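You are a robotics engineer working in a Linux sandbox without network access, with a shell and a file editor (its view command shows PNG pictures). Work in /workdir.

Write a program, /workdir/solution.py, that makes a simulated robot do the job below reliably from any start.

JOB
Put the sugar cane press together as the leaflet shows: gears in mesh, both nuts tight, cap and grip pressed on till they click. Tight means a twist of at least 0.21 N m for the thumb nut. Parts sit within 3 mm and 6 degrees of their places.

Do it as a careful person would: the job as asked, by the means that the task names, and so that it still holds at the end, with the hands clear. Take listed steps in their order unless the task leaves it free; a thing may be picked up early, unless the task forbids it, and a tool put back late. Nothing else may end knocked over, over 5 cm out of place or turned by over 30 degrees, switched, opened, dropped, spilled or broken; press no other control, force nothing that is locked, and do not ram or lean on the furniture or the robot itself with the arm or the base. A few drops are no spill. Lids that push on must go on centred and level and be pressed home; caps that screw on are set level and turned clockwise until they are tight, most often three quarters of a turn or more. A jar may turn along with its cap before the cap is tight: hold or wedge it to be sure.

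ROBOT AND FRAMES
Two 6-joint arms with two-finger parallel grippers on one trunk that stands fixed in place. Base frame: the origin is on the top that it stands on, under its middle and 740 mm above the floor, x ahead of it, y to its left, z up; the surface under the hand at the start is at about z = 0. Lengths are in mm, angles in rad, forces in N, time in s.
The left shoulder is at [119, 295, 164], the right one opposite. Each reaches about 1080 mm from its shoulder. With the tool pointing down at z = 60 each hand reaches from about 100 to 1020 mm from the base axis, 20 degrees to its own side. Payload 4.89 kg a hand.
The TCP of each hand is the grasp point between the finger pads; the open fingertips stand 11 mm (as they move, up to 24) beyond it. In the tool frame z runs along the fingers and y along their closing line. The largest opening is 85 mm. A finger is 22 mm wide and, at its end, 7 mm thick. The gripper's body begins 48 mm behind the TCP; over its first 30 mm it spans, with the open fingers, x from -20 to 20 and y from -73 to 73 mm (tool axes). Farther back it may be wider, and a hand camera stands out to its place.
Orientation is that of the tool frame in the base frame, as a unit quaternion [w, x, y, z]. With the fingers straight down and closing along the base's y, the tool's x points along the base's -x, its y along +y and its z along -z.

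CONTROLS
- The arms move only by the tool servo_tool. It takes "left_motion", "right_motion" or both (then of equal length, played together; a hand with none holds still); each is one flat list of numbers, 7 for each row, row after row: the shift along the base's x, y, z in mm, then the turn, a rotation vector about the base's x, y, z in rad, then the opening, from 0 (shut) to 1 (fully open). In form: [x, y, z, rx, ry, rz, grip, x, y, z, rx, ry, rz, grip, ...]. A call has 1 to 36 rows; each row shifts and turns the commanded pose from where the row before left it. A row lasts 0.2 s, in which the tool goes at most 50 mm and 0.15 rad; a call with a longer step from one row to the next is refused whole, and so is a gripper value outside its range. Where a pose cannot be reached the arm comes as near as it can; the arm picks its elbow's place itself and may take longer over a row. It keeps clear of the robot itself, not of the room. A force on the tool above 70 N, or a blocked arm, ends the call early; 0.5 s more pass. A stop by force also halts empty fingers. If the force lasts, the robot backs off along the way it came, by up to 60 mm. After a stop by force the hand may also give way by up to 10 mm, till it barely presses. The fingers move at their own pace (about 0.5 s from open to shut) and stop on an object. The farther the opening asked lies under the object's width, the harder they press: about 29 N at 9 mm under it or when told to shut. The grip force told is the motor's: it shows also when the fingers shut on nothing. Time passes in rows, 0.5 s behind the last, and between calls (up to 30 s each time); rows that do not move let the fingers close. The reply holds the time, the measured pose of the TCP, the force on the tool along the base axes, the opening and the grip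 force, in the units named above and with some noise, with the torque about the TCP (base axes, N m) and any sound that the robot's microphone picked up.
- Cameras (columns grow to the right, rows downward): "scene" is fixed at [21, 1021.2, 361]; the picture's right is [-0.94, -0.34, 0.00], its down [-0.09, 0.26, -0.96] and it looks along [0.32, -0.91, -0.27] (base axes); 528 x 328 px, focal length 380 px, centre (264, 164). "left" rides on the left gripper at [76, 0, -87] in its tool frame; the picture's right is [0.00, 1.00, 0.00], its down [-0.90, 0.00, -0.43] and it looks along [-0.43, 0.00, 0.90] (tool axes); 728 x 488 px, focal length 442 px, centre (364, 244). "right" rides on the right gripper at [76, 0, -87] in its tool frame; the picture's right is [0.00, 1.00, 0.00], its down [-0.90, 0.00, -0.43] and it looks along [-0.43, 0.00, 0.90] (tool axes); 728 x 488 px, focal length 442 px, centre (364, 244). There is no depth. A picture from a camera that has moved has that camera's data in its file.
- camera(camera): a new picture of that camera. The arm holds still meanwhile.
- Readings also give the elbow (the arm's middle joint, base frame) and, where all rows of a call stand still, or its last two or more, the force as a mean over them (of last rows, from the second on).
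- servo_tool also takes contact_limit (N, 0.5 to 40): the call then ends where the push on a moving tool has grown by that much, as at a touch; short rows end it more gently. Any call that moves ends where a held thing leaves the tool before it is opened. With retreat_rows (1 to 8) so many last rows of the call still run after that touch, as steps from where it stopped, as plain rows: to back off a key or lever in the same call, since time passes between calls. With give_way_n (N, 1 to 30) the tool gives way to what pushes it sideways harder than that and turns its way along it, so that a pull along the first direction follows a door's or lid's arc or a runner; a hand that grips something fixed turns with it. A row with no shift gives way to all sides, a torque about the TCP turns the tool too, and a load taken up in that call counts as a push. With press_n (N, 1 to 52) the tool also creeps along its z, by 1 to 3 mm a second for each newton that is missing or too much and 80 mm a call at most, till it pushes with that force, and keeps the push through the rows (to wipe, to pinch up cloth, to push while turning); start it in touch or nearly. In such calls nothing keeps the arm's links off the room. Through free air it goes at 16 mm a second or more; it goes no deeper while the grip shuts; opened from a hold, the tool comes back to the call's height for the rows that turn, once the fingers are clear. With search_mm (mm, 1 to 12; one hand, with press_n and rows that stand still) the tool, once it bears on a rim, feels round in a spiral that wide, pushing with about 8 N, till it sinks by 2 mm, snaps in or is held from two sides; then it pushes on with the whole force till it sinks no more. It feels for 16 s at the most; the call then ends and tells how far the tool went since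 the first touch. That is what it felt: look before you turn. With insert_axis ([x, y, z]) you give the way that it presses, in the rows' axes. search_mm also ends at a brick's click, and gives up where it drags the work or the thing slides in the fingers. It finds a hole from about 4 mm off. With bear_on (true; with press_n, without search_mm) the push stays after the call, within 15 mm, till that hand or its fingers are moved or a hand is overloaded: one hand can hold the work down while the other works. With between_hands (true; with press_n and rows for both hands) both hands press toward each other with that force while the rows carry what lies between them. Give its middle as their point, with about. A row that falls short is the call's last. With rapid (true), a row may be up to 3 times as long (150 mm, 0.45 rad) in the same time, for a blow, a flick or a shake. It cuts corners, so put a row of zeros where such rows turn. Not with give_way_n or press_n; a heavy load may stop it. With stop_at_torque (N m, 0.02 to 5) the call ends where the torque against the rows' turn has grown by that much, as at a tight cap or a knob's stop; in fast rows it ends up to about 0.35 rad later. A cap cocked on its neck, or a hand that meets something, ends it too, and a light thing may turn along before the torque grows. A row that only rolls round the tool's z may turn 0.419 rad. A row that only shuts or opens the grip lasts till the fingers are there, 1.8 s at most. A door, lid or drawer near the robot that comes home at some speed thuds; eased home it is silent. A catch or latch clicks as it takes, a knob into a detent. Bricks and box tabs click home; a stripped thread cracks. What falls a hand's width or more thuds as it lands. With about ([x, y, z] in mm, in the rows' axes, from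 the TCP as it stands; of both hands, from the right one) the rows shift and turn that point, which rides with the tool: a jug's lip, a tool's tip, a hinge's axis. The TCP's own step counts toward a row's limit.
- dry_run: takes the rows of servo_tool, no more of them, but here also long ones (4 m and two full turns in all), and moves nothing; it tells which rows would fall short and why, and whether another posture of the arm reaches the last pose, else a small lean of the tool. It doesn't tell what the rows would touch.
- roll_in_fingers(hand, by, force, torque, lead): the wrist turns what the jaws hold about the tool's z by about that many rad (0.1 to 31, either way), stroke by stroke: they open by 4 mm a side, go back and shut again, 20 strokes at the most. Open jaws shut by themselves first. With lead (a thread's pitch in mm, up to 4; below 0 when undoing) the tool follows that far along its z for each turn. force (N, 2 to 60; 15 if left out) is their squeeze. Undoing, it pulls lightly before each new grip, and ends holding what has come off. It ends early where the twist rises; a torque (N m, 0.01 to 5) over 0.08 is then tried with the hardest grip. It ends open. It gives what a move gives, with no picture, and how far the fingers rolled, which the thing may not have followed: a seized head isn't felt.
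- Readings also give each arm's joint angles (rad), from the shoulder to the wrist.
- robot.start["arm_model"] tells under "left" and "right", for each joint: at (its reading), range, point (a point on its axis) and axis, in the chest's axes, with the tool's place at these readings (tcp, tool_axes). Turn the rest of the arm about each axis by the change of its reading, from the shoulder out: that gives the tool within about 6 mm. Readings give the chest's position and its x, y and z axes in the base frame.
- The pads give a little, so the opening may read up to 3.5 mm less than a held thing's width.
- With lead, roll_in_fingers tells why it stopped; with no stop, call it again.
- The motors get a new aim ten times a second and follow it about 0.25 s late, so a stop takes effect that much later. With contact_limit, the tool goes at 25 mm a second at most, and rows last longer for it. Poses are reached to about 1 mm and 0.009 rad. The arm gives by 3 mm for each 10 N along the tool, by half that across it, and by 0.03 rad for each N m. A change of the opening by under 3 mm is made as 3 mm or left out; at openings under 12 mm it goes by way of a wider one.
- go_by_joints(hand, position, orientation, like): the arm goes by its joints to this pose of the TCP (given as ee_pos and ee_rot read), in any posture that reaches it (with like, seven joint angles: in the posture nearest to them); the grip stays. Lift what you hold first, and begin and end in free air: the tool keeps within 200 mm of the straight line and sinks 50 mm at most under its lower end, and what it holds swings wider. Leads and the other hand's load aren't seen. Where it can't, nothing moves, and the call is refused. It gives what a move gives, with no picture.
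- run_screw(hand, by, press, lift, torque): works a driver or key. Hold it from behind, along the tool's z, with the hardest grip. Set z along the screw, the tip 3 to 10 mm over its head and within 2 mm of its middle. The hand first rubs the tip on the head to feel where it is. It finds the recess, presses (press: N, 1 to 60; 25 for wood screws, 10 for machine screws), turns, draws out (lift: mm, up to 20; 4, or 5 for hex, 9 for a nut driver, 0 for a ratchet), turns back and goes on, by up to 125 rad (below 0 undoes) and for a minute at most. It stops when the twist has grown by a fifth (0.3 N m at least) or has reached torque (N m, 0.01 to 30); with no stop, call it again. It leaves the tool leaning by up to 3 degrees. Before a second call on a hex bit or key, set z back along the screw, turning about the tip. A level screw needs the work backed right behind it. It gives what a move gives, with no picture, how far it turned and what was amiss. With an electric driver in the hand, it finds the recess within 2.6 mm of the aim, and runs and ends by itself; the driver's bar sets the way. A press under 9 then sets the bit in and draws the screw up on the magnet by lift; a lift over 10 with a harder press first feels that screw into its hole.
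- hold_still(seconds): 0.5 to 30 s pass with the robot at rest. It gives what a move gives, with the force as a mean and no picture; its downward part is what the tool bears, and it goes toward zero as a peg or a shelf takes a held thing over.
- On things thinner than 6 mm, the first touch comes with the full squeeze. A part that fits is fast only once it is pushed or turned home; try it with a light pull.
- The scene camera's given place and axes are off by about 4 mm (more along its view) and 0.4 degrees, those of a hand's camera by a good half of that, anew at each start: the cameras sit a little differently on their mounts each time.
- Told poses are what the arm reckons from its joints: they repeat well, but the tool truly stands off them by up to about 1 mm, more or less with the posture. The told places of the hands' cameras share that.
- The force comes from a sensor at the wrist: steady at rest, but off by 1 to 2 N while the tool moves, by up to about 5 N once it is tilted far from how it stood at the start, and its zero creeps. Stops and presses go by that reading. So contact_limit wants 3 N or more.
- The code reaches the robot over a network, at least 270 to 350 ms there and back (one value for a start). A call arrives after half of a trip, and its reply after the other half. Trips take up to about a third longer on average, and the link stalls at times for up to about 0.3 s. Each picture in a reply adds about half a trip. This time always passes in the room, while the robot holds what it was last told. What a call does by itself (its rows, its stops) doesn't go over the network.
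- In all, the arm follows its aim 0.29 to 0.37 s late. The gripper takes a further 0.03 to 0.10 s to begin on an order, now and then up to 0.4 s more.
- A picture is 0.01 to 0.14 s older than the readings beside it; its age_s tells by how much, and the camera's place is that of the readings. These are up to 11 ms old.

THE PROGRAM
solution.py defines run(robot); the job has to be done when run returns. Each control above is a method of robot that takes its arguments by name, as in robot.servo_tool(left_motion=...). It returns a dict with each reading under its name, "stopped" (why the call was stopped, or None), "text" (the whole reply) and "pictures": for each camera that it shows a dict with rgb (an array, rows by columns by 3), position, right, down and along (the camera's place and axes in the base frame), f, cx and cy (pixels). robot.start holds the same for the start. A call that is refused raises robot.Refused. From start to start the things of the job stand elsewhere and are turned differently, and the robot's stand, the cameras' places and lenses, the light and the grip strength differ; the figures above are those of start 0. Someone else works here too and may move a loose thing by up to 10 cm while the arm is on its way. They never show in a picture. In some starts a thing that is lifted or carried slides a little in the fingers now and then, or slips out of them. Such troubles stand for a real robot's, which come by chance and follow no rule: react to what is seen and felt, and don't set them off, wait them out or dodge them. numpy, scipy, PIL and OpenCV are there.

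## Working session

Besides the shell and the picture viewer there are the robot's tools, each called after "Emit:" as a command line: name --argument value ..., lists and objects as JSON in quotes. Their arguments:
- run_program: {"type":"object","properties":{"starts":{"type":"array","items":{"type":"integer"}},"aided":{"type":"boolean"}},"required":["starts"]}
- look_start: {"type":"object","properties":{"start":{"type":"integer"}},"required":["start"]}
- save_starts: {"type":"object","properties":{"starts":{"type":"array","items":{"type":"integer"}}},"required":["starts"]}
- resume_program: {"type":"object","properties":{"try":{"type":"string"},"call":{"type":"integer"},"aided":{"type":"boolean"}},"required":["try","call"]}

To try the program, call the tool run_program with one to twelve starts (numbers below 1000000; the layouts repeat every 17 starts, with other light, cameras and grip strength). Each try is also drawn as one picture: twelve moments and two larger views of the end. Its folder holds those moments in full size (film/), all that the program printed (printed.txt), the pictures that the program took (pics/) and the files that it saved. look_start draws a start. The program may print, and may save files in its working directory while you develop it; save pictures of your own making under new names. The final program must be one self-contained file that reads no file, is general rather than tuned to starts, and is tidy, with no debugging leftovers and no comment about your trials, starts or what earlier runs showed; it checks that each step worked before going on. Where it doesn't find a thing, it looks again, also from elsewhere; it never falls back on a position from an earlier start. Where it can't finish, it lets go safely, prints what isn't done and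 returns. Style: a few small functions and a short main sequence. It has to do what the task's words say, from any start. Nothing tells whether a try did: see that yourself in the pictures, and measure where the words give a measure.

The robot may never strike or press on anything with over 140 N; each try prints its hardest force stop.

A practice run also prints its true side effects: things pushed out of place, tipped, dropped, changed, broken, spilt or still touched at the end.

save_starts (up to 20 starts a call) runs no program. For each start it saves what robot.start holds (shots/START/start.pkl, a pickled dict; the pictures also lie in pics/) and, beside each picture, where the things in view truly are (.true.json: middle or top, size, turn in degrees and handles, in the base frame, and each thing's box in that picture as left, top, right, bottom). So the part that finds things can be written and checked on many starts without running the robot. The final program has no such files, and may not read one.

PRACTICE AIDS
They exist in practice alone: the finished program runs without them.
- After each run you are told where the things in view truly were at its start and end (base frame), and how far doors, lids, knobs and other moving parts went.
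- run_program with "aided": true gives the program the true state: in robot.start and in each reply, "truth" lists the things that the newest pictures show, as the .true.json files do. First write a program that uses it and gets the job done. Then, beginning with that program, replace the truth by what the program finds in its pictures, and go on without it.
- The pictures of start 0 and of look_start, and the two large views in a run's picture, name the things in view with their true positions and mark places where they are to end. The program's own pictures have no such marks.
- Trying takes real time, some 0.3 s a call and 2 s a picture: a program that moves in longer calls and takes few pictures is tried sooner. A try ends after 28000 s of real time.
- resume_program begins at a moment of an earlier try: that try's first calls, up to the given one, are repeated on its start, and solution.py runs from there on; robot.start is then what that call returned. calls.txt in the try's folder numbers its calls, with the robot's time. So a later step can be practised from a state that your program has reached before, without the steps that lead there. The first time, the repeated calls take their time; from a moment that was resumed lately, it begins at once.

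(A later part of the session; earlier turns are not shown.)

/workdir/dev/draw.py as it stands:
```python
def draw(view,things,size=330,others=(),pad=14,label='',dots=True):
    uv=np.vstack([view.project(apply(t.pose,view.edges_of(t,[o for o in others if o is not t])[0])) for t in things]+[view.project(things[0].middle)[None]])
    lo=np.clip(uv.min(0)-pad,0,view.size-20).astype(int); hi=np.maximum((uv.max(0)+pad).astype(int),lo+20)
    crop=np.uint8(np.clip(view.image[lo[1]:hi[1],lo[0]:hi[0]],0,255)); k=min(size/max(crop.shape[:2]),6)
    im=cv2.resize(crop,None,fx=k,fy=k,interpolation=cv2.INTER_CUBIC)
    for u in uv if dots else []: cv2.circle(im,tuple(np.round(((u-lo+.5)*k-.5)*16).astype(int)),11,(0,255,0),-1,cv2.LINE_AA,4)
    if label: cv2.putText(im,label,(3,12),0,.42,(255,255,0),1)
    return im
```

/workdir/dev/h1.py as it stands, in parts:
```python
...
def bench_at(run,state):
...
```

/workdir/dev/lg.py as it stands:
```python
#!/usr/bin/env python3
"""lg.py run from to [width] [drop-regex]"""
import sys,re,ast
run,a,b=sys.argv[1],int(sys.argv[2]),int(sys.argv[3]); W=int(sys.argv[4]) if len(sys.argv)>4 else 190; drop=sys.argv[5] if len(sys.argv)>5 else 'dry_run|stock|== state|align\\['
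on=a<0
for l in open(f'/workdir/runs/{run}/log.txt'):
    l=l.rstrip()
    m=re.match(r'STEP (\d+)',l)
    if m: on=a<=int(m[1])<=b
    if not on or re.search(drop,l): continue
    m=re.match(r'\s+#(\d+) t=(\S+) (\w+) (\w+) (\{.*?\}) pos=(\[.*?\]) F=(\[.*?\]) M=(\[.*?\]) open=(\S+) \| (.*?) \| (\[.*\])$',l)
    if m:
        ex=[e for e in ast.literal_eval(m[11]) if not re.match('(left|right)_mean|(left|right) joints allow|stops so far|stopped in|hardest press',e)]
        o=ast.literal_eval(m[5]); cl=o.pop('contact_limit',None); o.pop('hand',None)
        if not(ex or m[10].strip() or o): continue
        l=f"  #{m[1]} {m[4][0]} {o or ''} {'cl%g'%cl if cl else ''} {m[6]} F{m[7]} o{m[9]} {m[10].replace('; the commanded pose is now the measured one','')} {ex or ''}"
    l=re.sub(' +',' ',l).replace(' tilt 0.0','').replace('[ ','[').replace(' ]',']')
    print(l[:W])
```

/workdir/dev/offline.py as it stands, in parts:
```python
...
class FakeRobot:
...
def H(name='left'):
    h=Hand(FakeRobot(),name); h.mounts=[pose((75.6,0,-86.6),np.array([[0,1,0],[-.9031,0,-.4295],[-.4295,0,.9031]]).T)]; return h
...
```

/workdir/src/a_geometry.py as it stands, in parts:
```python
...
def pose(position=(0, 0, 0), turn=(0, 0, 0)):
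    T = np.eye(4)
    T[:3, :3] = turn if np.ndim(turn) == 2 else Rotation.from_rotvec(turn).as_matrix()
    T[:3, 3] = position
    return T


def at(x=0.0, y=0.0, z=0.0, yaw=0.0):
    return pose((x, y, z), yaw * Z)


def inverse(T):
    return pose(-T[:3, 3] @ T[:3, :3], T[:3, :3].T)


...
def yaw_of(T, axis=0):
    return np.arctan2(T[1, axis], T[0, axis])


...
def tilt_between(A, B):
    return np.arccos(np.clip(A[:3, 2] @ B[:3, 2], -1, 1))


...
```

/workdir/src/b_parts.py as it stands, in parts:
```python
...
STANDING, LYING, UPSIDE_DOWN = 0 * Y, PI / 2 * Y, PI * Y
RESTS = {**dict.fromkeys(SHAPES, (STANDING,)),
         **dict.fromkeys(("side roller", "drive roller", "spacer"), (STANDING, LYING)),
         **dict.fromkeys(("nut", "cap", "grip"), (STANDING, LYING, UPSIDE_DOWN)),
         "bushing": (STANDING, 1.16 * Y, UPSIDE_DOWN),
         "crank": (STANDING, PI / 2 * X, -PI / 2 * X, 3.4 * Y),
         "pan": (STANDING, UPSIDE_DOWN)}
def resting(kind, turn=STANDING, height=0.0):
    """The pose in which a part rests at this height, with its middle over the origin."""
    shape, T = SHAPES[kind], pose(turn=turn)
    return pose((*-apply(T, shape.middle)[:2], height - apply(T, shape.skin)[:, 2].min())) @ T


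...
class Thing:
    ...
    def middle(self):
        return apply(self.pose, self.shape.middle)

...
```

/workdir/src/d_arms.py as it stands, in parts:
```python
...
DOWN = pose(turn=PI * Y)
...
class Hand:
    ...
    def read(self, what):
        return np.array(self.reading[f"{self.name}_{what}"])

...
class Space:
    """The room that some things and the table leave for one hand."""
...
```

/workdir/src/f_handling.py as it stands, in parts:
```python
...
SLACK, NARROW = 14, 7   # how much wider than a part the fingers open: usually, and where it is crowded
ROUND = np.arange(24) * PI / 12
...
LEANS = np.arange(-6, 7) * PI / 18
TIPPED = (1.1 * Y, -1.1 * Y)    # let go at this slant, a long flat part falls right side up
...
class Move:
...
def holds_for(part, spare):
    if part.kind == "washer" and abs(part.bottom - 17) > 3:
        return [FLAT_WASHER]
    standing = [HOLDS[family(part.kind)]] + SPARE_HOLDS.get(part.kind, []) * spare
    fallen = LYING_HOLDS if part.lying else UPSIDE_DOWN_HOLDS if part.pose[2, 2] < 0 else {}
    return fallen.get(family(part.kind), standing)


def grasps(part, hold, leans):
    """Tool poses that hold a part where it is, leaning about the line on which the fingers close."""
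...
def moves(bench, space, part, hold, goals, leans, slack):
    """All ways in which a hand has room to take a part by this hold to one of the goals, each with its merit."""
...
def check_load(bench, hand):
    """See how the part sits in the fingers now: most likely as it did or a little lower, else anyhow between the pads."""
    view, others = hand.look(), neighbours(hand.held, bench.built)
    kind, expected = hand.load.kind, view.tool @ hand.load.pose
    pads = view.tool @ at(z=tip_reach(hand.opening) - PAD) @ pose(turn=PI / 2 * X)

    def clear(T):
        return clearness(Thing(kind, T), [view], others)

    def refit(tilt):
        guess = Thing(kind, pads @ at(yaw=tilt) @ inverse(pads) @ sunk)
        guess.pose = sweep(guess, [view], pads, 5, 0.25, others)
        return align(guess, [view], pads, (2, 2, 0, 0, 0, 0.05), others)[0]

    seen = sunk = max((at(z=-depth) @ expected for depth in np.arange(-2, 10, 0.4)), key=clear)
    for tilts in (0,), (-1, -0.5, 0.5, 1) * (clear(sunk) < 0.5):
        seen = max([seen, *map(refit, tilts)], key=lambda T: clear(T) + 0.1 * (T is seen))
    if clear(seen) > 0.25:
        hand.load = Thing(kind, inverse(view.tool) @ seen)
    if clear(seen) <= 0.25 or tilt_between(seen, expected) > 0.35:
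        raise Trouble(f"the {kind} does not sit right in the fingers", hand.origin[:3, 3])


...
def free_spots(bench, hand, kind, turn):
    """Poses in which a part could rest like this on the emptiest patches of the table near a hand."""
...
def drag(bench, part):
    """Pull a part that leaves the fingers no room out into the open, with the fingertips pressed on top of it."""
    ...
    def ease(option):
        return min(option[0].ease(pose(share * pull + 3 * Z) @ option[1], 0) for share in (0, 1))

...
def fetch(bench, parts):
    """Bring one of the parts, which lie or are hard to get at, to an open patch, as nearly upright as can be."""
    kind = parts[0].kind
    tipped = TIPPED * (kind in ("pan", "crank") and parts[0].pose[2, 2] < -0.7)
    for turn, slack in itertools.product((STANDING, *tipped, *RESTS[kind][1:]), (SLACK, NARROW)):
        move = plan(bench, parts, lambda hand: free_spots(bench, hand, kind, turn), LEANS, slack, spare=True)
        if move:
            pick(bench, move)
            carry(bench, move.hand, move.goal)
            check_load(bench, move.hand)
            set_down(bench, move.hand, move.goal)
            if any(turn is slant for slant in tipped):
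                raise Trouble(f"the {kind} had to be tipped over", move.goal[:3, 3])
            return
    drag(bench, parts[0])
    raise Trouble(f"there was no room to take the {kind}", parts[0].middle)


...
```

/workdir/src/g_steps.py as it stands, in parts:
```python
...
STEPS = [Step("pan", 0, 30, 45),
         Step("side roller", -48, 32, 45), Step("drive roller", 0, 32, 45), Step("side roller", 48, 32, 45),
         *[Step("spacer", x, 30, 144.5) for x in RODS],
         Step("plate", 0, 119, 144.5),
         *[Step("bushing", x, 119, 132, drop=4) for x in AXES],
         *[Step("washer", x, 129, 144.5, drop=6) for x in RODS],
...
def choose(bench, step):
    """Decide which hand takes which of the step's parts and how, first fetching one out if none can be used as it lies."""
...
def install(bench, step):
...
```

Emit:
run_program --starts '[8,10,12,15,17,20,21,16]' --aided true

```text
start 8: the program ran to its end; ended at 215 s after 111 calls; force stops 0; side effects: none; picture: runs/025_start8/film.png
truly, at the start (base frame, mm): side roller middle [299.0, 398.0, 58.0], turned -20.0 degrees; drive roller middle [580.0, 201.0, 23.0], turned -159.0 degrees; side roller middle [527.0, 103.0, 58.0], turned 149.0 degrees; spacer tube middle [395.0, 381.0, 52.0], turned -83.0 degrees; spacer tube middle [402.0, 321.0, 52.0], turned -83.0 degrees; top plate middle [577.0, -332.0, 5.0], turned -87.0 degrees; bronze bushing middle [457.0, 32.0, 7.0], turned -164.0 degrees; gear wheel middle [288.0, 204.0, 7.0], turned 107.0 degrees; bronze bushing middle [342.0, -240.0, 7.0], turned -52.0 degrees; bronze bushing middle [312.0, 53.0, 7.0], turned 84.0 degrees; gear wheel middle [282.0, 290.0, 7.0], turned 94.0 degrees; press crank middle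 [413.0, -342.0, 20.0], turned -97.0 degrees; thumb nut middle [219.0, 89.0, 7.0], turned -92.0 degrees; thumb nut middle [354.0, -180.0, 7.0], turned -49.0 degrees; crank grip middle [188.0, -363.0, 13.0], turned -83.0 degrees; shaft cap middle [276.0, -294.0, 8.0], turned -146.0 degrees
truly, at the end (base frame, mm): drive roller middle [580.0, 201.0, 23.0], turned -159.0 degrees; side roller middle [527.0, 103.0, 58.0], turned 149.0 degrees; spacer tube middle [402.0, 321.0, 52.0], turned -83.0 degrees; top plate middle [577.0, -332.0, 5.0], turned -87.0 degrees; bronze bushing middle [457.0, 32.0, 7.0], turned -164.0 degrees; gear wheel middle [288.0, 204.0, 7.0], turned 107.0 degrees; bronze bushing middle [342.0, -240.0, 7.0], turned -52.0 degrees; gear wheel middle [93.0, 194.0, 7.0], turned 6.0 degrees; bronze bushing middle [312.0, 53.0, 7.0], turned 84.0 degrees; press crank middle [413.0, -342.0, 20.0], turned -97.0 degrees; thumb nut middle [354.0, -180.0, 7.0], turned -49.0 degrees; crank grip middle [188.0, -363.0, 13.0], turned -83.0 degrees; shaft cap middle [276.0, -294.0, 8.0], turned -146.0 degrees; roller holder middle [532.0, 399.0, 10.0], turned -67.0 degrees; parts board middle [392.0, 405.0, 13.0], turned -83.0 degrees

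start 10: the program ran to its end; ended at 243 s after 129 calls; force stops 0; side effects: none; picture: runs/025_start10/film.png
truly, at the start (base frame, mm): side roller middle [323.0, 320.0, 58.0], turned -160.0 degrees; drive roller middle [493.0, 44.0, 67.0], turned -84.0 degrees; side roller middle [559.0, 265.0, 58.0], turned -37.0 degrees; spacer tube middle [323.0, 470.0, 52.0], turned -83.0 degrees; washer middle [310.0, 579.0, 18.0], turned -83.0 degrees; spacer tube middle [330.0, 410.0, 52.0], turned -83.0 degrees; washer middle [316.0, 529.0, 18.0], turned -83.0 degrees; top plate middle [475.0, -146.0, 5.0], turned -68.0 degrees; bronze bushing middle [226.0, 399.0, 7.0], turned -178.0 degrees; gear wheel middle [465.0, 663.0, 7.0], turned -50.0 degrees; bronze bushing middle [346.0, -104.0, 7.0], turned -98.0 degrees; gear wheel middle [240.0, 320.0, 7.0], turned 177.0 degrees; bronze bushing middle [247.0, 221.0, 7.0], turned 62.0 degrees; gear wheel middle [451.0, 305.0, 7.0], turned -7.0 degrees; press crank middle [520.0, 159.0, 20.0], turned 0.0 degrees; thumb nut middle [485.0, 237.0, 7.0], turned -145.0 degrees
truly, at the end (base frame, mm): side roller middle [323.0, 320.0, 58.0], turned -160.0 degrees; drive roller middle [493.0, 44.0, 67.0], turned -84.0 degrees; side roller middle [559.0, 265.0, 58.0], turned -37.0 degrees; spacer tube middle [323.0, 470.0, 52.0], turned -83.0 degrees; washer middle [310.0, 579.0, 18.0], turned -83.0 degrees; spacer tube middle [330.0, 410.0, 52.0], turned -83.0 degrees; washer middle [316.0, 529.0, 18.0], turned -83.0 degrees; top plate middle [475.0, -146.0, 5.0], turned -68.0 degrees; bronze bushing middle [226.0, 399.0, 7.0], turned -178.0 degrees; gear wheel middle [465.0, 663.0, 7.0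], turned -50.0 degrees; bronze bushing middle [346.0, -104.0, 7.0], turned -98.0 degrees; gear wheel middle [240.0, 320.0, 7.0], turned 177.0 degrees; bronze bushing middle [247.0, 221.0, 7.0], turned 62.0 degrees; gear wheel middle [451.0, 305.0, 7.0], turned -7.0 degrees; press crank middle [520.0, 159.0, 20.0], turned 0.0 degrees; thumb nut middle [485.0, 237.0, 7.0], turned -145.0 degrees

start 12: the program ran to its end; ended at 212 s after 115 calls; force stops 0; side effects: none; picture: runs/025_start12/film.png
truly, at the start (base frame, mm): juice pan middle [414.0, -208.0, 8.0], turned -68.0 degrees; side roller middle [628.0, 291.0, 23.0], turned 107.0 degrees; drive roller middle [180.0, 357.0, 67.0], turned 108.0 degrees; side roller middle [583.0, 436.0, 58.0], turned -121.0 degrees; spacer tube middle [393.0, 371.0, 52.0], turned -91.0 degrees; washer middle [394.0, 481.0, 18.0], turned -91.0 degrees; spacer tube middle [392.0, 311.0, 52.0], turned -91.0 degrees; washer middle [393.0, 431.0, 18.0], turned -91.0 degrees; top plate middle [613.0, -336.0, 5.0], turned 63.0 degrees; bronze bushing middle [275.0, 195.0, 7.0], turned -175.0 degrees; gear wheel middle [304.0, 380.0, 7.0], turned -32.0 degrees; bronze bushing middle [230.0, 6.0, 7.0], turned 50.0 degrees; gear wheel middle [305.0, 599.0, 7.0], turned 118.0 degrees; gear wheel middle [144.0, 34.0, 7.0], turned 155.0 degrees; thumb nut middle [507.0, 158.0, 7.0], turned 25.0 degrees; thumb nut middle [500.0, 50.0, 7.0], turned 57.0 degrees
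truly, at the end (base frame, mm): juice pan middle [414.0, -208.0, 8.0], turned -69.0 degrees; side roller middle [628.0, 291.0, 23.0], turned 107.0 degrees; drive roller middle [180.0, 357.0, 67.0], turned 108.0 degrees; side roller middle [583.0, 436.0, 58.0], turned -121.0 degrees; spacer tube middle [393.0, 371.0, 52.0], turned -91.0 degrees; washer middle [394.0, 481.0, 18.0], turned -91.0 degrees; spacer tube middle [392.0, 311.0, 52.0], turned -91.0 degrees; washer middle [393.0, 431.0, 18.0], turned -91.0 degrees; top plate middle [613.0, -336.0, 5.0], turned 63.0 degrees; bronze bushing middle [275.0, 195.0, 7.0], turned -175.0 degrees; gear wheel middle [304.0, 380.0, 7.0], turned -32.0 degrees; bronze bushing middle [230.0, 6.0, 7.0], turned 50.0 degrees; gear wheel middle [305.0, 599.0, 7.0], turned 118.0 degrees; bronze bushing middle [407.0, -426.0, 7.0], turned 157.0 degrees; thumb nut middle [507.0, 158.0, 7.0], turned 25.0 degrees; thumb nut middle [500.0, 50.0, 7.0], turned 57.0 degrees

start 15: the program ran to its end; ended at 235 s after 123 calls; force stops 0; side effects: none; picture: runs/025_start15/film.png
truly, at the start (base frame, mm): juice pan middle [362.0, -377.0, 8.0], turned 88.0 degrees; side roller middle [574.0, 253.0, 58.0], turned -179.0 degrees; drive roller middle [575.0, 376.0, 67.0], turned -177.0 degrees; spacer tube middle [400.0, 241.0, 52.0], turned -99.0 degrees; spacer tube middle [390.0, 181.0, 52.0], turned -99.0 degrees; top plate middle [578.0, -452.0, 5.0], turned 77.0 degrees; bronze bushing middle [444.0, -236.0, 7.0], turned 178.0 degrees; gear wheel middle [450.0, 462.0, 7.0], turned -74.0 degrees; bronze bushing middle [174.0, -342.0, 7.0], turned 170.0 degrees; bronze bushing middle [261.0, -109.0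, 7.0], turned -35.0 degrees; gear wheel middle [512.0, 5.0, 7.0], turned 178.0 degrees; press crank middle [285.0, -525.0, 20.0], turned 163.0 degrees; thumb nut middle [486.0, -87.0, 7.0], turned -138.0 degrees; crank grip middle [210.0, -266.0, 13.0], turned 129.0 degrees; roller holder middle [500.0, 270.0, 10.0], turned -90.0 degrees; leaflet middle [714.0, -36.0, 133.0], turned -90.0 degrees
truly, at the end (base frame, mm): juice pan middle [362.0, -377.0, 8.0], turned 88.0 degrees; side roller middle [574.0, 253.0, 58.0], turned -179.0 degrees; drive roller middle [575.0, 376.0, 67.0], turned -177.0 degrees; spacer tube middle [400.0, 241.0, 52.0], turned -99.0 degrees; spacer tube middle [390.0, 181.0, 52.0], turned -99.0 degrees; top plate middle [578.0, -452.0, 5.0], turned 77.0 degrees; bronze bushing middle [444.0, -236.0, 7.0], turned 178.0 degrees; gear wheel middle [450.0, 462.0, 7.0], turned -74.0 degrees; bronze bushing middle [174.0, -342.0, 7.0], turned 170.0 degrees; bronze bushing middle [261.0, -109.0, 7.0], turned -35.0 degrees; gear wheel middle [512.0, 5.0, 7.0], turned 178.0 degrees; press crank middle [285.0, -525.0, 20.0], turned 163.0 degrees; thumb nut middle [486.0, -87.0, 7.0], turned -138.0 degrees; crank grip middle [210.0, -266.0, 13.0], turned 129.0 degrees; roller holder middle [500.0, 270.0, 10.0], turned -90.0 degrees; parts board middle [404.0, 265.0, 13.0], turned -99.0 degrees

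start 17: the program ran to its end; ended at 348 s after 197 calls; force stops 0; side effects: none; picture: runs/025_start17/film.png
truly, at the start (base frame, mm): juice pan middle [396.0, -205.0, 8.0], turned -117.0 degrees; side roller middle [638.0, 455.0, 23.0], turned 90.0 degrees; drive roller middle [437.0, 554.0, 67.0], turned -92.0 degrees; side roller middle [523.0, 553.0, 58.0], turned 20.0 degrees; spacer tube middle [405.0, 324.0, 52.0], turned -102.0 degrees; washer middle [428.0, 432.0, 18.0], turned -102.0 degrees; spacer tube middle [392.0, 266.0, 52.0], turned -102.0 degrees; washer middle [417.0, 383.0, 18.0], turned -102.0 degrees; top plate middle [564.0, -138.0, 5.0], turned -86.0 degrees; bronze bushing middle [470.0, 68.0, 7.0], turned 144.0 degrees; gear wheel middle [226.0, 527.0, 7.0], turned 0.0 degrees; bronze bushing middle [305.0, 155.0, 7.0], turned 64.0 degrees; gear wheel middle [181.0, 387.0, 7.0], turned 120.0 degrees; bronze bushing middle [113.0, -160.0, 7.0], turned -129.0 degrees; gear wheel middle [242.0, 143.0, 7.0], turned 91.0 degrees; press crank middle [199.0, -195.0, 20.0], turned 115.0 degrees
truly, at the end (base frame, mm): juice pan middle [396.0, -194.0, 8.0], turned -112.0 degrees; side roller middle [638.0, 455.0, 23.0], turned 90.0 degrees; drive roller middle [437.0, 554.0, 67.0], turned -92.0 degrees; side roller middle [523.0, 553.0, 58.0], turned 20.0 degrees; spacer tube middle [405.0, 324.0, 52.0], turned -102.0 degrees; washer middle [428.0, 432.0, 18.0], turned -102.0 degrees; spacer tube middle [392.0, 266.0, 52.0], turned -102.0 degrees; washer middle [417.0, 383.0, 18.0], turned -102.0 degrees; top plate middle [564.0, -138.0, 5.0], turned -86.0 degrees; bronze bushing middle [470.0, 68.0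, 7.0], turned 144.0 degrees; gear wheel middle [226.0, 527.0, 7.0], turned 0.0 degrees; bronze bushing middle [305.0, 155.0, 7.0], turned 64.0 degrees; gear wheel middle [181.0, 387.0, 7.0], turned 120.0 degrees; gear wheel middle [242.0, 143.0, 7.0], turned 91.0 degrees; press crank middle [199.0, -195.0, 20.0], turned 115.0 degrees; thumb nut middle [276.0, 456.0, 7.0], turned -33.0 degrees

start 20: the program ran to its end; ended at 227 s after 120 calls; force stops 0; side effects: none; picture: runs/025_start20/film.png
truly, at the start (base frame, mm): juice pan middle [368.0, -462.0, 8.0], turned -92.0 degrees; side roller middle [554.0, -74.0, 58.0], turned 123.0 degrees; drive roller middle [584.0, 136.0, 67.0], turned 161.0 degrees; side roller middle [269.0, 172.0, 58.0], turned -29.0 degrees; spacer tube middle [400.0, 163.0, 52.0], turned -85.0 degrees; washer middle [391.0, 273.0, 18.0], turned -85.0 degrees; spacer tube middle [405.0, 103.0, 52.0], turned -85.0 degrees; washer middle [395.0, 223.0, 18.0], turned -85.0 degrees; top plate middle [540.0, -436.0, 5.0], turned -100.0 degrees; bronze bushing middle [238.0, -63.0, 7.0], turned -167.0 degrees; gear wheel middle [134.0, 298.0, 7.0], turned 67.0 degrees; bronze bushing middle [563.0, -256.0, 7.0], turned -162.0 degrees; gear wheel middle [308.0, 55.0, 7.0], turned 68.0 degrees; bronze bushing middle [443.0, -154.0, 7.0], turned -56.0 degrees; gear wheel middle [164.0, -109.0, 7.0], turned 105.0 degrees; press crank middle [180.0, -563.0, 20.0], turned 60.0 degrees
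truly, at the end (base frame, mm): juice pan middle [368.0, -462.0, 8.0], turned -91.0 degrees; side roller middle [554.0, -74.0, 58.0], turned 123.0 degrees; drive roller middle [584.0, 136.0, 67.0], turned 161.0 degrees; side roller middle [269.0, 172.0, 58.0], turned -29.0 degrees; spacer tube middle [400.0, 163.0, 52.0], turned -85.0 degrees; washer middle [391.0, 273.0, 18.0], turned -85.0 degrees; spacer tube middle [405.0, 103.0, 52.0], turned -85.0 degrees; washer middle [395.0, 223.0, 18.0], turned -85.0 degrees; top plate middle [540.0, -436.0, 5.0], turned -100.0 degrees; bronze bushing middle [238.0, -63.0, 7.0], turned -167.0 degrees; gear wheel middle [134.0, 298.0, 7.0], turned 67.0 degrees; bronze bushing middle [563.0, -256.0, 7.0], turned -162.0 degrees; gear wheel middle [308.0, 55.0, 7.0], turned 68.0 degrees; bronze bushing middle [443.0, -154.0, 7.0], turned -56.0 degrees; press crank middle [180.0, -563.0, 20.0], turned 60.0 degrees; thumb nut middle [286.0, -277.0, 7.0], turned 3.0 degrees

start 21: the program ran to its end; ended at 172 s after 92 calls; force stops 0; side effects: none; picture: runs/025_start21/film.png
truly, at the start (base frame, mm): juice pan middle [230.0, -415.0, 8.0], turned -28.0 degrees; side roller middle [260.0, 384.0, 23.0], turned 75.0 degrees; drive roller middle [477.0, -98.0, 67.0], turned -49.0 degrees; side roller middle [521.0, 35.0, 58.0], turned -79.0 degrees; spacer tube middle [393.0, 284.0, 52.0], turned -95.0 degrees; washer middle [402.0, 393.0, 18.0], turned -95.0 degrees; spacer tube middle [389.0, 224.0, 52.0], turned -95.0 degrees; washer middle [398.0, 343.0, 18.0], turned -95.0 degrees; top plate middle [470.0, -316.0, 5.0], turned 105.0 degrees; bronze bushing middle [565.0, -193.0, 7.0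], turned -173.0 degrees; gear wheel middle [500.0, 526.0, 7.0], turned -79.0 degrees; bronze bushing middle [510.0, -30.0, 7.0], turned 72.0 degrees; gear wheel middle [291.0, 299.0, 7.0], turned 180.0 degrees; bronze bushing middle [348.0, -227.0, 7.0], turned 42.0 degrees; gear wheel middle [134.0, 249.0, 7.0], turned -31.0 degrees; press crank middle [259.0, -292.0, 20.0], turned -178.0 degrees
truly, at the end (base frame, mm): juice pan middle [230.0, -415.0, 8.0], turned -28.0 degrees; side roller middle [260.0, 384.0, 23.0], turned 75.0 degrees; drive roller middle [477.0, -98.0, 67.0], turned -49.0 degrees; side roller middle [521.0, 35.0, 58.0], turned -79.0 degrees; spacer tube middle [393.0, 284.0, 52.0], turned -95.0 degrees; washer middle [402.0, 393.0, 18.0], turned -95.0 degrees; spacer tube middle [389.0, 224.0, 52.0], turned -95.0 degrees; washer middle [398.0, 343.0, 18.0], turned -95.0 degrees; top plate middle [470.0, -316.0, 5.0], turned 105.0 degrees; bronze bushing middle [565.0, -193.0, 7.0], turned -173.0 degrees; gear wheel middle [500.0, 526.0, 7.0], turned -79.0 degrees; bronze bushing middle [510.0, -30.0, 7.0], turned 72.0 degrees; gear wheel middle [291.0, 299.0, 7.0], turned 180.0 degrees; bronze bushing middle [348.0, -227.0, 7.0], turned 42.0 degrees; gear wheel middle [134.0, 249.0, 7.0], turned -31.0 degrees; press crank middle [259.0, -292.0, 20.0], turned -178.0 degrees

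start 16: the program ran to its end; ended at 223 s after 120 calls; force stops 0; side effects: none; picture: runs/025_start16/film.png
truly, at the start (base frame, mm): juice pan middle [428.0, -314.0, 8.0], turned -84.0 degrees; side roller middle [635.0, 315.0, 58.0], turned -11.0 degrees; drive roller middle [499.0, 103.0, 67.0], turned -104.0 degrees; side roller middle [228.0, 153.0, 58.0], turned 111.0 degrees; spacer tube middle [395.0, 367.0, 52.0], turned -94.0 degrees; washer middle [402.0, 477.0, 18.0], turned -94.0 degrees; spacer tube middle [391.0, 308.0, 52.0], turned -94.0 degrees; washer middle [399.0, 427.0, 18.0], turned -94.0 degrees; top plate middle [536.0, -237.0, 5.0], turned -95.0 degrees; bronze bushing middle [223.0, -169.0, 7.0], turned 43.0 degrees; gear wheel middle [277.0, 518.0, 7.0], turned 173.0 degrees; bronze bushing middle [478.0, -29.0, 7.0], turned -9.0 degrees; gear wheel middle [216.0, 232.0, 7.0], turned -163.0 degrees; bronze bushing middle [293.0, 16.0, 7.0], turned -13.0 degrees; gear wheel middle [215.0, 322.0, 7.0], turned 41.0 degrees; press crank middle [218.0, -284.0, 20.0], turned 85.0 degrees
truly, at the end (base frame, mm): juice pan middle [429.0, -314.0, 8.0], turned -84.0 degrees; side roller middle [635.0, 315.0, 58.0], turned -11.0 degrees; drive roller middle [499.0, 103.0, 67.0], turned -104.0 degrees; side roller middle [228.0, 153.0, 58.0], turned 111.0 degrees; spacer tube middle [395.0, 367.0, 52.0], turned -94.0 degrees; washer middle [402.0, 477.0, 18.0], turned -94.0 degrees; spacer tube middle [391.0, 308.0, 52.0], turned -94.0 degrees; washer middle [399.0, 427.0, 18.0], turned -94.0 degrees; top plate middle [536.0, -237.0, 5.0], turned -95.0 degrees; gear wheel middle [277.0, 518.0, 7.0],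 turned 173.0 degrees; bronze bushing middle [478.0, -29.0, 7.0], turned -9.0 degrees; gear wheel middle [216.0, 232.0, 7.0], turned -163.0 degrees; bronze bushing middle [293.0, 16.0, 7.0], turned -13.0 degrees; gear wheel middle [215.0, 322.0, 7.0], turned 41.0 degrees; thumb nut middle [290.0, -158.0, 7.0], turned 63.0 degrees; thumb nut middle [477.0, 29.0, 7.0], turned 87.0 degrees
```

```bash
cd /workdir; for s in 8 17 16; do python3 dev/lg.py 025_start$s 0 1 220; echo ----; done
```

```text
STEP 0 pan 0
 #93 plan right pan mid [110.65 -182.09 7.25] yaw -67.7 from [276.35 1.37 21.76 0. 0. -1.1] room [6.36 25. inf] to [379.45 78.88 51.76] [0. 0. -0.8] room [16.67 25. inf] 106cpu
 #101 examine pan mid [110.33 -181.38 7.25] yaw -67.8 moved [-0.32 0.71 0.] 0deg clear 0.60 true [110.0, -181.0, 8.0] yaw -68.0 tilt 0
Traceback (most recent call last):
 File "solution.py", line 1695, in run
 do(bench,step)
 ~~^^^^^^^^^^^^
 File "solution.py", line 1527, in do
 part = trouble and recover(bench, step, trouble, shift) or install(bench, step)
 ~~~~~~~^^^^^^^^^^^^^
 File "solution.py", line 1496, in install
 step.fit(bench, hand, step, goal, twist)
 ~~~~~~~~^^^^^^^^^^^^^^^^^^^^^^^^^^^^^^^^
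 File "solution.py", line 1366, in slide_on
 enter(bench, hand, step, goal)
 ~~~~~^^^^^^^^^^^^^^^^^^^^^^^^^
 File "solution.py", line 1628, in g
 r=f(*a,**k); after(r,*a,**k); return r
 File "solution.py", line 1338, in enter
 check_load(bench, hand)
 ~~~~~~~~~~^^^^^^^^^^^^^
 File "solution.py", line 1661, in check_load
 o=h.load; _cl(b,h); d=apply(np.eye(4),h.load.middle-o.middle); t=np.degrees(tilt_between(h.load.pose,o.pose))
 ~~~^^^^^
 File "solution.py", line 1230, in check_load
 for tilts in (0,), (-1, -0.5, 0.5, 1) * (clear(sunk) < 0.5):
 ~~~~~~~~~~~~~~~~~~~^~~~~~~~~~~~~~~~~~~~~
TypeError: can't multiply sequence by non-int of type 'numpy.bool'
 #109 r [149.8, -94.6, 191.8] F[-0.2, 0.3, -0.1] o0.0 stopped in row 14 (right hand): the held thing left the tool ['heard=thud']
While standing back: the pan has slipped out of the fingers.
----
STEP 0 pan 0
 #93 plan right pan mid [396.58 -206.2 7.25] yaw -116.7 from [431.96 0.57 21.76 0. 0. -0.85] room [6.36 25. inf] to [379.94 78.38 51.76] [0. 0. -0.8] room [16.67 25. 57.94] 107cpu
 #101 examine pan mid [396.15 -205.75 7.25] yaw -116.5 moved [-0.43 0.45 0.] 0deg clear 0.54 true [396.0, -205.0, 8.0] yaw -117.0 tilt 0
 #107 r [423.2, -187.0, 155.1] F[-0.2, -0.6, -0.4] o0.0 stopped in row 5 (right hand): the held thing left the tool 
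Trying again: the pan has slipped out of the fingers.
 new pan mid [395.85 -195.02 7.25] yaw -112.6 true [396.0, -193.0, 8.0] yaw -113.0 tilt 0
 truth {('juice pan', (396.0, -193.0, 8.0), -113.0, 0)}
 #174 plan right pan mid [395.85 -195.02 7.25] yaw -112.6 from [390.19 0.51 21.76 -0. -0. 2.13] room [6.36 25. inf] to [380.1 20.38 51.76] [-0. -0. 2.26] room [16.67 25. 57.69] 239cpu
 #182 examine pan mid [396.02 -194.76 7.25] yaw -112.5 moved [0.17 0.25 -0.] 0deg clear 0.59 true [396.0, -193.0, 8.0] yaw -113.0 tilt 0
Traceback (most recent call last):
 File "solution.py", line 1695, in run
 do(bench,step)
 ~~^^^^^^^^^^^^
 File "solution.py", line 1527, in do
 part = trouble and recover(bench, step, trouble, shift) or install(bench, step)
 ~~~~~~~^^^^^^^^^^^^^
 File "solution.py", line 1496, in install
 step.fit(bench, hand, step, goal, twist)
 ~~~~~~~~^^^^^^^^^^^^^^^^^^^^^^^^^^^^^^^^
 File "solution.py", line 1366, in slide_on
 enter(bench, hand, step, goal)
 ~~~~~^^^^^^^^^^^^^^^^^^^^^^^^^
 File "solution.py", line 1628, in g
 r=f(*a,**k); after(r,*a,**k); return r
 File "solution.py", line 1338, in enter
 check_load(bench, hand)
 ~~~~~~~~~~^^^^^^^^^^^^^
 File "solution.py", line 1661, in check_load
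 o=h.load; _cl(b,h); d=apply(np.eye(4),h.load.middle-o.middle); t=np.degrees(tilt_between(h.load.pose,o.pose))
 ~~~^^^^^
 File "solution.py", line 1230, in check_load
 for tilts in (0,), (-1, -0.5, 0.5, 1) * (clear(sunk) < 0.5):
 ~~~~~~~~~~~~~~~~~~~^~~~~~~~~~~~~~~~~~~~~
TypeError: can't multiply sequence by non-int of type 'numpy.bool'
 #193 r cl4 [399.7, -228.5, 22.7] F[0.2, -0.6, -0.4] o58.0 touch 
 #193 let go pan mid [395.8 -195.06 8.1] yaw -112.5 tilt 0.4
----
STEP 0 pan 0
 #93 plan right pan mid [428.4 -314.45 7.25] yaw -84.4 from [405.29 0.34 21.76 0. 0. -1.66] room [6.36 25. inf] to [380.29 78.59 51.76] [0. 0. -0.8] room [16.66 23.69 57.78] 110cpu
 #101 examine pan mid [428.71 -314.71 7.25] yaw -84.4 moved [0.31 -0.26 0.] 0deg clear 0.63 true [428.0, -314.0, 8.0] yaw -84.0 tilt 0
Traceback (most recent call last):
 File "solution.py", line 1695, in run
 do(bench,step)
 ~~^^^^^^^^^^^^
 File "solution.py", line 1527, in do
 part = trouble and recover(bench, step, trouble, shift) or install(bench, step)
 ~~~~~~~^^^^^^^^^^^^^
 File "solution.py", line 1496, in install
 step.fit(bench, hand, step, goal, twist)
 ~~~~~~~~^^^^^^^^^^^^^^^^^^^^^^^^^^^^^^^^
 File "solution.py", line 1366, in slide_on
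 enter(bench, hand, step, goal)
 ~~~~~^^^^^^^^^^^^^^^^^^^^^^^^^
 File "solution.py", line 1628, in g
 r=f(*a,**k); after(r,*a,**k); return r
 File "solution.py", line 1338, in enter
 check_load(bench, hand)
 ~~~~~~~~~~^^^^^^^^^^^^^
 File "solution.py", line 1661, in check_load
 o=h.load; _cl(b,h); d=apply(np.eye(4),h.load.middle-o.middle); t=np.degrees(tilt_between(h.load.pose,o.pose))
 ~~~^^^^^
 File "solution.py", line 1230, in check_load
 for tilts in (0,), (-1, -0.5, 0.5, 1) * (clear(sunk) < 0.5):
 ~~~~~~~~~~~~~~~~~~~^~~~~~~~~~~~~~~~~~~~~
TypeError: can't multiply sequence by non-int of type 'numpy.bool'
 #116 r cl4 [442.7, -283.9, 22.5] F[-0.9, 0.3, 0.3] o58.0 touch 
 #116 let go pan mid [429.41 -314.59 7.46] yaw -84.0 tilt 0.3
----
```

```bash
cd /workdir && cat dev/ed.py && python3 - <<'EOF'
exec(open('dev/ed.py').read())
import re
p='src/f_handling.py'; s=open(p).read()
old='''    seen = sunk = max((at(z=-depth) @ expected for depth in np.arange(-2, 10, 0.4)), key=clear)
    for tilts in (0,), (-1, -0.5, 0.5, 1) * (clear(sunk) < 0.5):
        seen = max([seen, *map(refit, tilts)], key=lambda T: clear(T) + 0.1 * (T is seen))
'''
new='''    def unless_clearer(likely, rivals):
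        return max([likely, *rivals], key=lambda T: clear(T) + 0.1 * (T is likely))

    sunk = max((at(z=-depth) @ expected for depth in np.arange(-2, 10, 0.4)), key=clear)
    seen = unless_clearer(sunk, [refit(0)])
    if clear(sunk) < 0.5:
        seen = unless_clearer(seen, map(refit, (-1, -0.5, 0.5, 1)))
'''
assert old in s; s=s.replace(old,new)
old='''    tipped = TIPPED * (kind in ("pan", "crank") and parts[0].pose[2, 2] < -0.7)'''
new='''    tipped = TIPPED if kind in ("pan", "crank") and parts[0].pose[2, 2] < -0.7 else ()'''
assert old in s; s=s.replace(old,new)
open(p,'w').write(s)
EOF
grep -n '[])] \* (\| \* spare\|\* leaning' src/*.py; cat dev/offline.py
```

```text
def sub(path, old, new):
    path='/workdir/src/'+path; s=open(path).read(); assert s.count(old)==1,(path,s.count(old),old); open(path,'w').write(s.replace(old,new))
def between(path, a, b, new):
    path='/workdir/src/'+path; s=open(path).read(); i=s.index(a); j=s.index(b,i) if b else len(s); open(path,'w').write(s[:i]+new+s[j:])
src/a_geometry.py:105:        self.normals = unit(sides)[:, ::-1] * (1, -1)
src/a_geometry.py:108:        self.outward = self.along[:, ::-1] * ((-1, 1) if hollow else (1, -1))
src/b_parts.py:23:    return np.vstack([(-27, -half), quarter[::-1] * (1, -1), quarter, (-27, half)])
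src/c_vision.py:102:        return local[seen], unit(run[seen] + 1e-9)[:, ::-1] * (1, -1)
src/c_vision.py:124:    line = np.linspace(-shift, shift, 2 * int(shift / step) + 1) * (shift >= step)
src/c_vision.py:129:    for angle in np.linspace(-turn, turn, 2 * count + 1) * (count > 0):
src/c_vision.py:286:        points = a.skin + 2 * unit((a.middle - a.skin) * (1, 1, 0) + 1e-9)
src/c_vision.py:310:        return locate(guess, best_views(views, guess.middle), known, 5, turn_doubt(guess), 1.5 * leaning)
src/c_vision.py:325:    for thing, _ in sorted(fits, key=rank)[:(count + 3) * leaning]:
src/f_handling.py:58:    standing = [HOLDS[family(part.kind)]] + SPARE_HOLDS.get(part.kind, []) * spare
src/f_handling.py:237:    space = np.minimum(taken.query(grid)[0], 170) * (radius > 320) - abs(radius - 450) / 20
import sys; sys.path.insert(0,'/workdir/dev')
from tools import *
import time
for f in sorted(glob.glob('/workdir/src/*.py')): exec(compile(open(f).read(),f,'exec'))
np.set_printoptions(precision=2,suppress=True,linewidth=170)
class FakeRobot:
    start=pickle.load(open('/workdir/shots/0/start.pkl','rb'))
    def dry_run(s,**k): return {'text':'every row is in reach'}
def H(name='left'):
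    h=Hand(FakeRobot(),name); h.mounts=[pose((75.6,0,-86.6),np.array([[0,1,0],[-.9031,0,-.4295],[-.4295,0,.9031]]).T)]; return h
exec(open('/workdir/dev/draw.py').read())
```

```bash
cd /workdir && cat > dev/smoke.py <<'EOF'
"""kinematic stand-in for the robot: catches Python errors in the rarely used paths"""
__name__='x'; exec(open('/workdir/dev/h1.py').read())
RGB=np.array(Image.open(sorted(glob.glob('/workdir/runs/024_start12/pics/*left.png'))[5]).convert('RGB'))
class Kin:
    start=FakeRobot.start; Refused=RuntimeError; width=20
    def __init__(s): s.r=dict(s.start); s.r['stopped']=None; s.r['text']=''
    def dry_run(s,**k): return {'text':'every row is in reach'}
    def T(s,h): return pose(s.r[h+'_ee_pos'],Rotation.from_quat(np.roll(s.r[h+'_ee_rot'],-1)).as_matrix())
    def servo_tool(s,**k):
        h='left' if 'left_motion' in k else 'right'; T=s.T(h); s.r=dict(s.r)
        for row in np.reshape(k[h+'_motion'],(-1,7)):
            assert np.linalg.norm(row[:3])<=50 and np.linalg.norm(row[3:6])<=.15
            T=pose(T[:3,3]+row[:3],Rotation.from_rotvec(row[3:6]).as_matrix()@T[:3,:3])
        s.r[h+'_ee_pos']=T[:3,3]; s.r[h+'_ee_rot']=np.roll(Rotation.from_matrix(T[:3,:3]).as_quat(),1); s.r[h+'_opening']=max(row[6]*85,s.width); s.r[h+'_grip_force']=20
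        return s.r
    def camera(s,camera):
        C=s.T(camera)@H().mount
        return {'pictures':{camera:dict(rgb=RGB,f=442,cx=364,cy=244,position=C[:3,3],right=C[:3,0],down=C[:3,1],along=C[:3,2])}}
def fresh(state='state9'):
    b,st=bench_at('024_start9',state); del b.use; k=Kin()
    for h in b.hands: h.robot=k; k.r[h.name+'_ee_pos']=[500,430*h.side,410]
    for h in b.hands: h.reading=k.r
    return b,k
def attempt(name,f):
    t=time.time()
    try: f(); print(name,'ok',f'{time.time()-t:.0f}s')
    except Trouble as e: print(name,'trouble:',e,f'{time.time()-t:.0f}s')
_examine=examine
examine=lambda part,views,others:(Thing(part.kind,part.pose.copy()),.8)
b,k=fresh(); attempt('drag',lambda:drag(b,[t for t in b.loose if t.kind=='nut'][0]))
b,k=fresh(); w=[t for t in b.loose if t.kind=='washer'][0]; w.pose=at(330,-20,0); k.width=24; b.loose=[t for t in b.loose if t is w or t.kind!='washer']
attempt('flat washer',lambda:install(b,STEPS[10]))
b,k=fresh(); w=[t for t in b.loose if t.kind=='bushing'][0]; w.pose=b.built[0].pose@at(3,-68,0); k.width=29
attempt('spout',lambda:install(b,STEPS[9]))
b,k=fresh(); w=[t for t in b.loose if t.kind=='crank'][0]; w.pose=at(*w.middle[:2])@resting('crank',3.4*Y); k.width=27
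_cl=check_load; check_load=lambda *a:None
attempt('tipped crank',lambda:fetch(b,[w]))
b,k=fresh('state0'); w=[t for t in b.loose if t.kind=='pan'][0]; w.pose=at(*w.middle[:2],0,yaw_of(w.pose))@resting('pan',UPSIDE_DOWN); k.width=58
attempt('tipped pan',lambda:fetch(b,[w]))
for kind in('nut','cap','bushing','grip'):
    for turn in RESTS[kind][1:]:
        b,k=fresh(); w=[t for t in b.loose if t.kind==kind][0]; w.pose=at(*w.middle[:2])@resting(kind,turn); k.width=holds_for(w,False)[0].width
        attempt(f'{kind} {turn}',lambda:(fetch(b,[w]),print('  ->',b.loose[-1].pose[2,2].round(2))))
EOF
timeout 560 python3 dev/smoke.py
```

```text
drag ok 1s
flat washer trouble: there was no room to take the washer 18s
spout trouble: the bushing does not sit right in the fingers 6s
tipped crank ok 3s
tipped pan ok 4s
  -> 1.0
nut [0.   1.57 0.  ] ok 1s
  -> 0.0
nut [0.   3.14 0.  ] ok 2s
  -> 0.0
cap [0.   1.57 0.  ] ok 4s
  -> -1.0
cap [0.   3.14 0.  ] ok 15s
  -> 1.0
bushing [0.   1.16 0.  ] ok 1s
  -> -1.0
bushing [0.   3.14 0.  ] ok 12s
  -> 1.0
grip [0.   1.57 0.  ] ok 2s
  -> 0.0
grip [0.   3.14 0.  ] ok 3s
```

```bash
cd /workdir && python3 - <<'EOF'
s=open('dev/smoke.py').read()
s=s[:s.index("b,k=fresh(); attempt('drag'")]
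s+='''
_cl=check_load; check_load=lambda *a:None
_f=fetch
def fetch(b,parts):
    try: _f(b,parts)
    finally: print('    fetch ->',b.loose[-1].kind,b.loose[-1].middle.round(),'tilt',np.degrees(tilt_between(b.loose[-1].pose,np.eye(4))).round())
if len(sys.argv)<2:
  b,k=fresh(); w=[t for t in b.loose if t.kind=='washer'][0]; w.pose=free_spots(b,b.hands[0],'washer',STANDING)[0]; k.width=24; b.loose=[t for t in b.loose if t is w or t.kind!='washer']
  attempt('flat washer',lambda:pick(b,choose(b,STEPS[10])))
  for kind in('pan','crank','nut','cap','bushing','grip'):
    for turn in RESTS[kind][1:]:
        b,k=fresh('state0' if kind=='pan' else 'state9'); w=[t for t in b.loose if t.kind==kind][0]; b.loose=[t for t in b.loose if t is w or t.kind!=kind]; w.pose=at(*w.middle[:2],0,yaw_of(w.pose))@resting(kind,turn)
        _p=pick
        def pick(b,m): k.width=m.hold.width; _p(b,m); 
        attempt(f'{kind} {turn}',lambda:choose(b,[s for s in STEPS if s.kind==kind][0])); pick=_p
'''
open('dev/smoke.py','w').write(s)
EOF
timeout 560 python3 dev/smoke.py
```

```text
flat washer ok 1s
    fetch -> pan [ 560. -485.    7.] tilt 180.0
    fetch -> pan [ 575. -335.    7.] tilt 180.0
    fetch -> pan [ 380. -485.    7.] tilt 180.0
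    fetch -> pan [ 575. -440.   82.] tilt 63.0
pan [0.   3.14 0.  ] trouble: the pan had to be tipped over 10s
    fetch -> crank [ 365. -290.   15.] tilt 90.0
    fetch -> crank [ 410. -140.   20.] tilt 0.0
crank [1.57 0.   0.  ] ok 2s
    fetch -> crank [ 365. -290.   20.] tilt 0.0
crank [-1.57 -0.   -0.  ] ok 1s
    fetch -> crank [ 365. -290.    7.] tilt 165.0
    fetch -> crank [ 515. -485.   68.] tilt 63.0
crank [0.  3.4 0. ] trouble: the crank had to be tipped over 5s
    fetch -> nut [530. 290.   7.] tilt 0.0
nut [0.   1.57 0.  ] ok 1s
    fetch -> nut [530. 290.  14.] tilt 90.0
    fetch -> nut [440. 140.  14.] tilt 90.0
    fetch -> nut [530. 290.  14.] tilt 90.0
    fetch -> nut [575. 485.   7.] tilt 0.0
nut [0.   3.14 0.  ] trouble: the nut is hard to get at 14s
    fetch -> cap [425. -95.  10.] tilt 90.0
    fetch -> cap [440. -25.   8.] tilt 0.0
cap [0.   1.57 0.  ] ok 7s
    fetch -> cap [425. -95.   8.] tilt 180.0
    fetch -> cap [440. -20.   8.] tilt 180.0
    fetch -> cap [410. -95.   8.] tilt 180.0
    fetch -> cap [ 365. -290.   10.] tilt 90.0
cap [0.   3.14 0.  ] trouble: the cap is hard to get at 63s
    fetch -> bushing [ 365. -290.    7.] tilt 0.0
bushing [0.   1.16 0.  ] ok 2s
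    fetch -> bushing [ 425. -100.    7.] tilt 180.0
    fetch -> bushing [440. -20.   7.] tilt 180.0
    fetch -> bushing [410. -95.   7.] tilt 180.0
    fetch -> bushing [440. -20.   7.] tilt 180.0
bushing [0.   3.14 0.  ] trouble: the bushing is hard to get at 64s
    fetch -> grip [ 365. -290.   12.] tilt 90.0
    fetch -> grip [ 410. -170.   31.] tilt 0.0
grip [0.   1.57 0.  ] ok 5s
    fetch -> grip [ 365. -290.   31.] tilt 180.0
    fetch -> grip [ 410. -170.   12.] tilt 90.0
    fetch -> grip [ 365. -290.   31.] tilt 0.0
grip [0.   3.14 0.  ] ok 12s
```

```bash
cd /workdir && cat > dev/t9.py <<'EOF'
import sys; sys.argv=['x','y']
exec(open('/workdir/dev/smoke.py').read())
b,k=fresh(); w=[t for t in b.loose if t.kind=='nut'][0]; b.loose=[t for t in b.loose if t is w or t.kind!='nut']
print([(t.kind,t.middle[:2].round().tolist()) for t in b.things]); print([h.shoulder for h in b.hands])
for xy in((530,290),(440,140),(365,-290)):
  for yaw in ROUND[::2]:
    w.pose=at(*xy,0,yaw)@resting('nut',LYING); out=[]
    for hand in b.hands:
        sp=Space(hand,[t for t in b.things if t is not w]); goals=free_spots(b,hand,'nut',STANDING)
        hold=holds_for(w,True)[0]
        takes=[(round(np.degrees(np.arctan2(T[2,0],-T[2,2]))),round(np.degrees(tilt_between(inverse(w.pose)@T,DOWN)))) for T in grasps(w,hold,LEANS) if sp.ease(T,hold.width+SLACK)>-np.inf]
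        opts=list(moves(b,sp,w,hold,goals,LEANS,SLACK))
        out.append((len(takes),sorted({t for t in takes if t[1]<63}),len(opts)))
    print(xy,round(np.degrees(yaw)),out[int(xy[1]<0)])
EOF
timeout 560 python3 dev/t9.py
```

```text
[('post', [0.0, 0.0]), ('post', [60.0, 420.0]), ('post', [60.0, -420.0]), ('leaflet', [762.0, -14.0]), ('base', [281.0, 0.0]), ('pan', [263.0, -0.0]), ('side roller', [281.0, 48.0]), ('drive roller', [281.0, 0.0]), ('side roller', [281.0, -48.0]), ('spacer', [281.0, 118.0]), ('spacer', [280.0, -118.0]), ('plate', [279.0, -0.0]), ('bushing', [281.0, 48.0]), ('bushing', [279.0, -0.0]), ('holder', [401.0, 321.0]), ('rack', [310.0, 323.0]), ('crank', [227.0, -461.0]), ('gear', [221.0, 424.0]), ('gear', [404.0, 57.0]), ('gear', [177.0, 292.0]), ('washer', [307.0, 408.0]), ('washer', [309.0, 357.0]), ('grip', [174.0, -256.0]), ('bushing', [191.0, 143.0]), ('cap', [196.0, -42.0]), ('nut', [41.0, 262.0])]
[array([ 60.1, 420.1, 164.1]), array([  60.1, -419.9,  164.1])]
(530, 290) 0 (19, [(30, 60)], 0)
(530, 290) 30 (37, [(-30, 60), (30, 60), (40, 50)], 10)
(530, 290) 60 (46, [(-40, 50), (-30, 60), (30, 60), (40, 50), (50, 40), (60, 30)], 126)
(530, 290) 90 (42, [(-40, 50), (-30, 60), (30, 60), (40, 50), (50, 40), (60, 30)], 126)
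(530, 290) 120 (35, [(-40, 50), (-30, 60), (30, 60), (40, 50), (50, 40)], 106)
(530, 290) 150 (40, [(-40, 50), (-30, 60), (30, 60), (40, 50), (50, 40)], 93)
(530, 290) 180 (20, [(-40, 50), (-30, 60)], 55)
(530, 290) 210 (38, [(-40, 50), (-30, 60), (30, 60), (40, 50), (50, 40)], 57)
(530, 290) 240 (44, [(-30, 60), (30, 60)], 5)
(530, 290) 270 (42, [(30, 60)], 0)
(530, 290) 300 (35, [], 0)
(530, 290) 330 (40, [(-30, 60), (30, 60)], 6)
(440, 140) 0 (24, [], 0)
(440, 140) 30 (30, [(30, 60)], 0)
(440, 140) 60 (45, [(-40, 50), (-30, 60), (30, 60), (40, 50)], 28)
(440, 140) 90 (60, [(-40, 50), (-30, 60), (30, 60), (40, 50), (50, 40)], 98)
(440, 140) 120 (47, [(-40, 50), (-30, 60), (30, 60), (40, 50), (50, 40)], 98)
(440, 140) 150 (21, [(-40, 50), (-30, 60)], 34)
(440, 140) 180 (24, [(-30, 60), (30, 60), (40, 50)], 6)
(440, 140) 210 (28, [(30, 60)], 0)
(440, 140) 240 (47, [(-40, 50), (-30, 60), (30, 60), (40, 50), (50, 40)], 65)
(440, 140) 270 (60, [(-40, 50), (-30, 60), (30, 60), (40, 50), (50, 40), (60, 30)], 133)
(440, 140) 300 (46, [(-30, 60), (30, 60), (40, 50)], 6)
(440, 140) 330 (21, [(30, 60)], 0)
(365, -290) 0 (21, [(30, 60), (40, 50), (50, 40), (60, 30)], 59)
(365, -290) 30 (31, [(-40, 50), (-30, 60), (30, 60), (40, 50), (50, 40)], 40)
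(365, -290) 60 (42, [(-40, 50), (-30, 60), (30, 60), (40, 50), (50, 40), (60, 30)], 139)
(365, -290) 90 (49, [(-40, 50), (-30, 60), (30, 60), (40, 50), (50, 40)], 98)
(365, -290) 120 (49, [(-40, 50), (-30, 60), (30, 60), (40, 50)], 56)
(365, -290) 150 (40, [(-40, 50), (-30, 60), (30, 60), (40, 50), (50, 40)], 40)
(365, -290) 180 (21, [], 0)
(365, -290) 210 (31, [], 0)
(365, -290) 240 (42, [(-30, 60), (30, 60)], 6)
(365, -290) 270 (49, [(-40, 50), (-30, 60), (30, 60), (40, 50), (50, 40), (60, 30)], 99)
(365, -290) 300 (49, [(-40, 50), (-30, 60), (30, 60), (40, 50), (50, 40), (60, 30)], 123)
(365, -290) 330 (40, [(-40, 50), (-30, 60), (30, 60), (40, 50), (50, 40), (60, 30)], 96)
```

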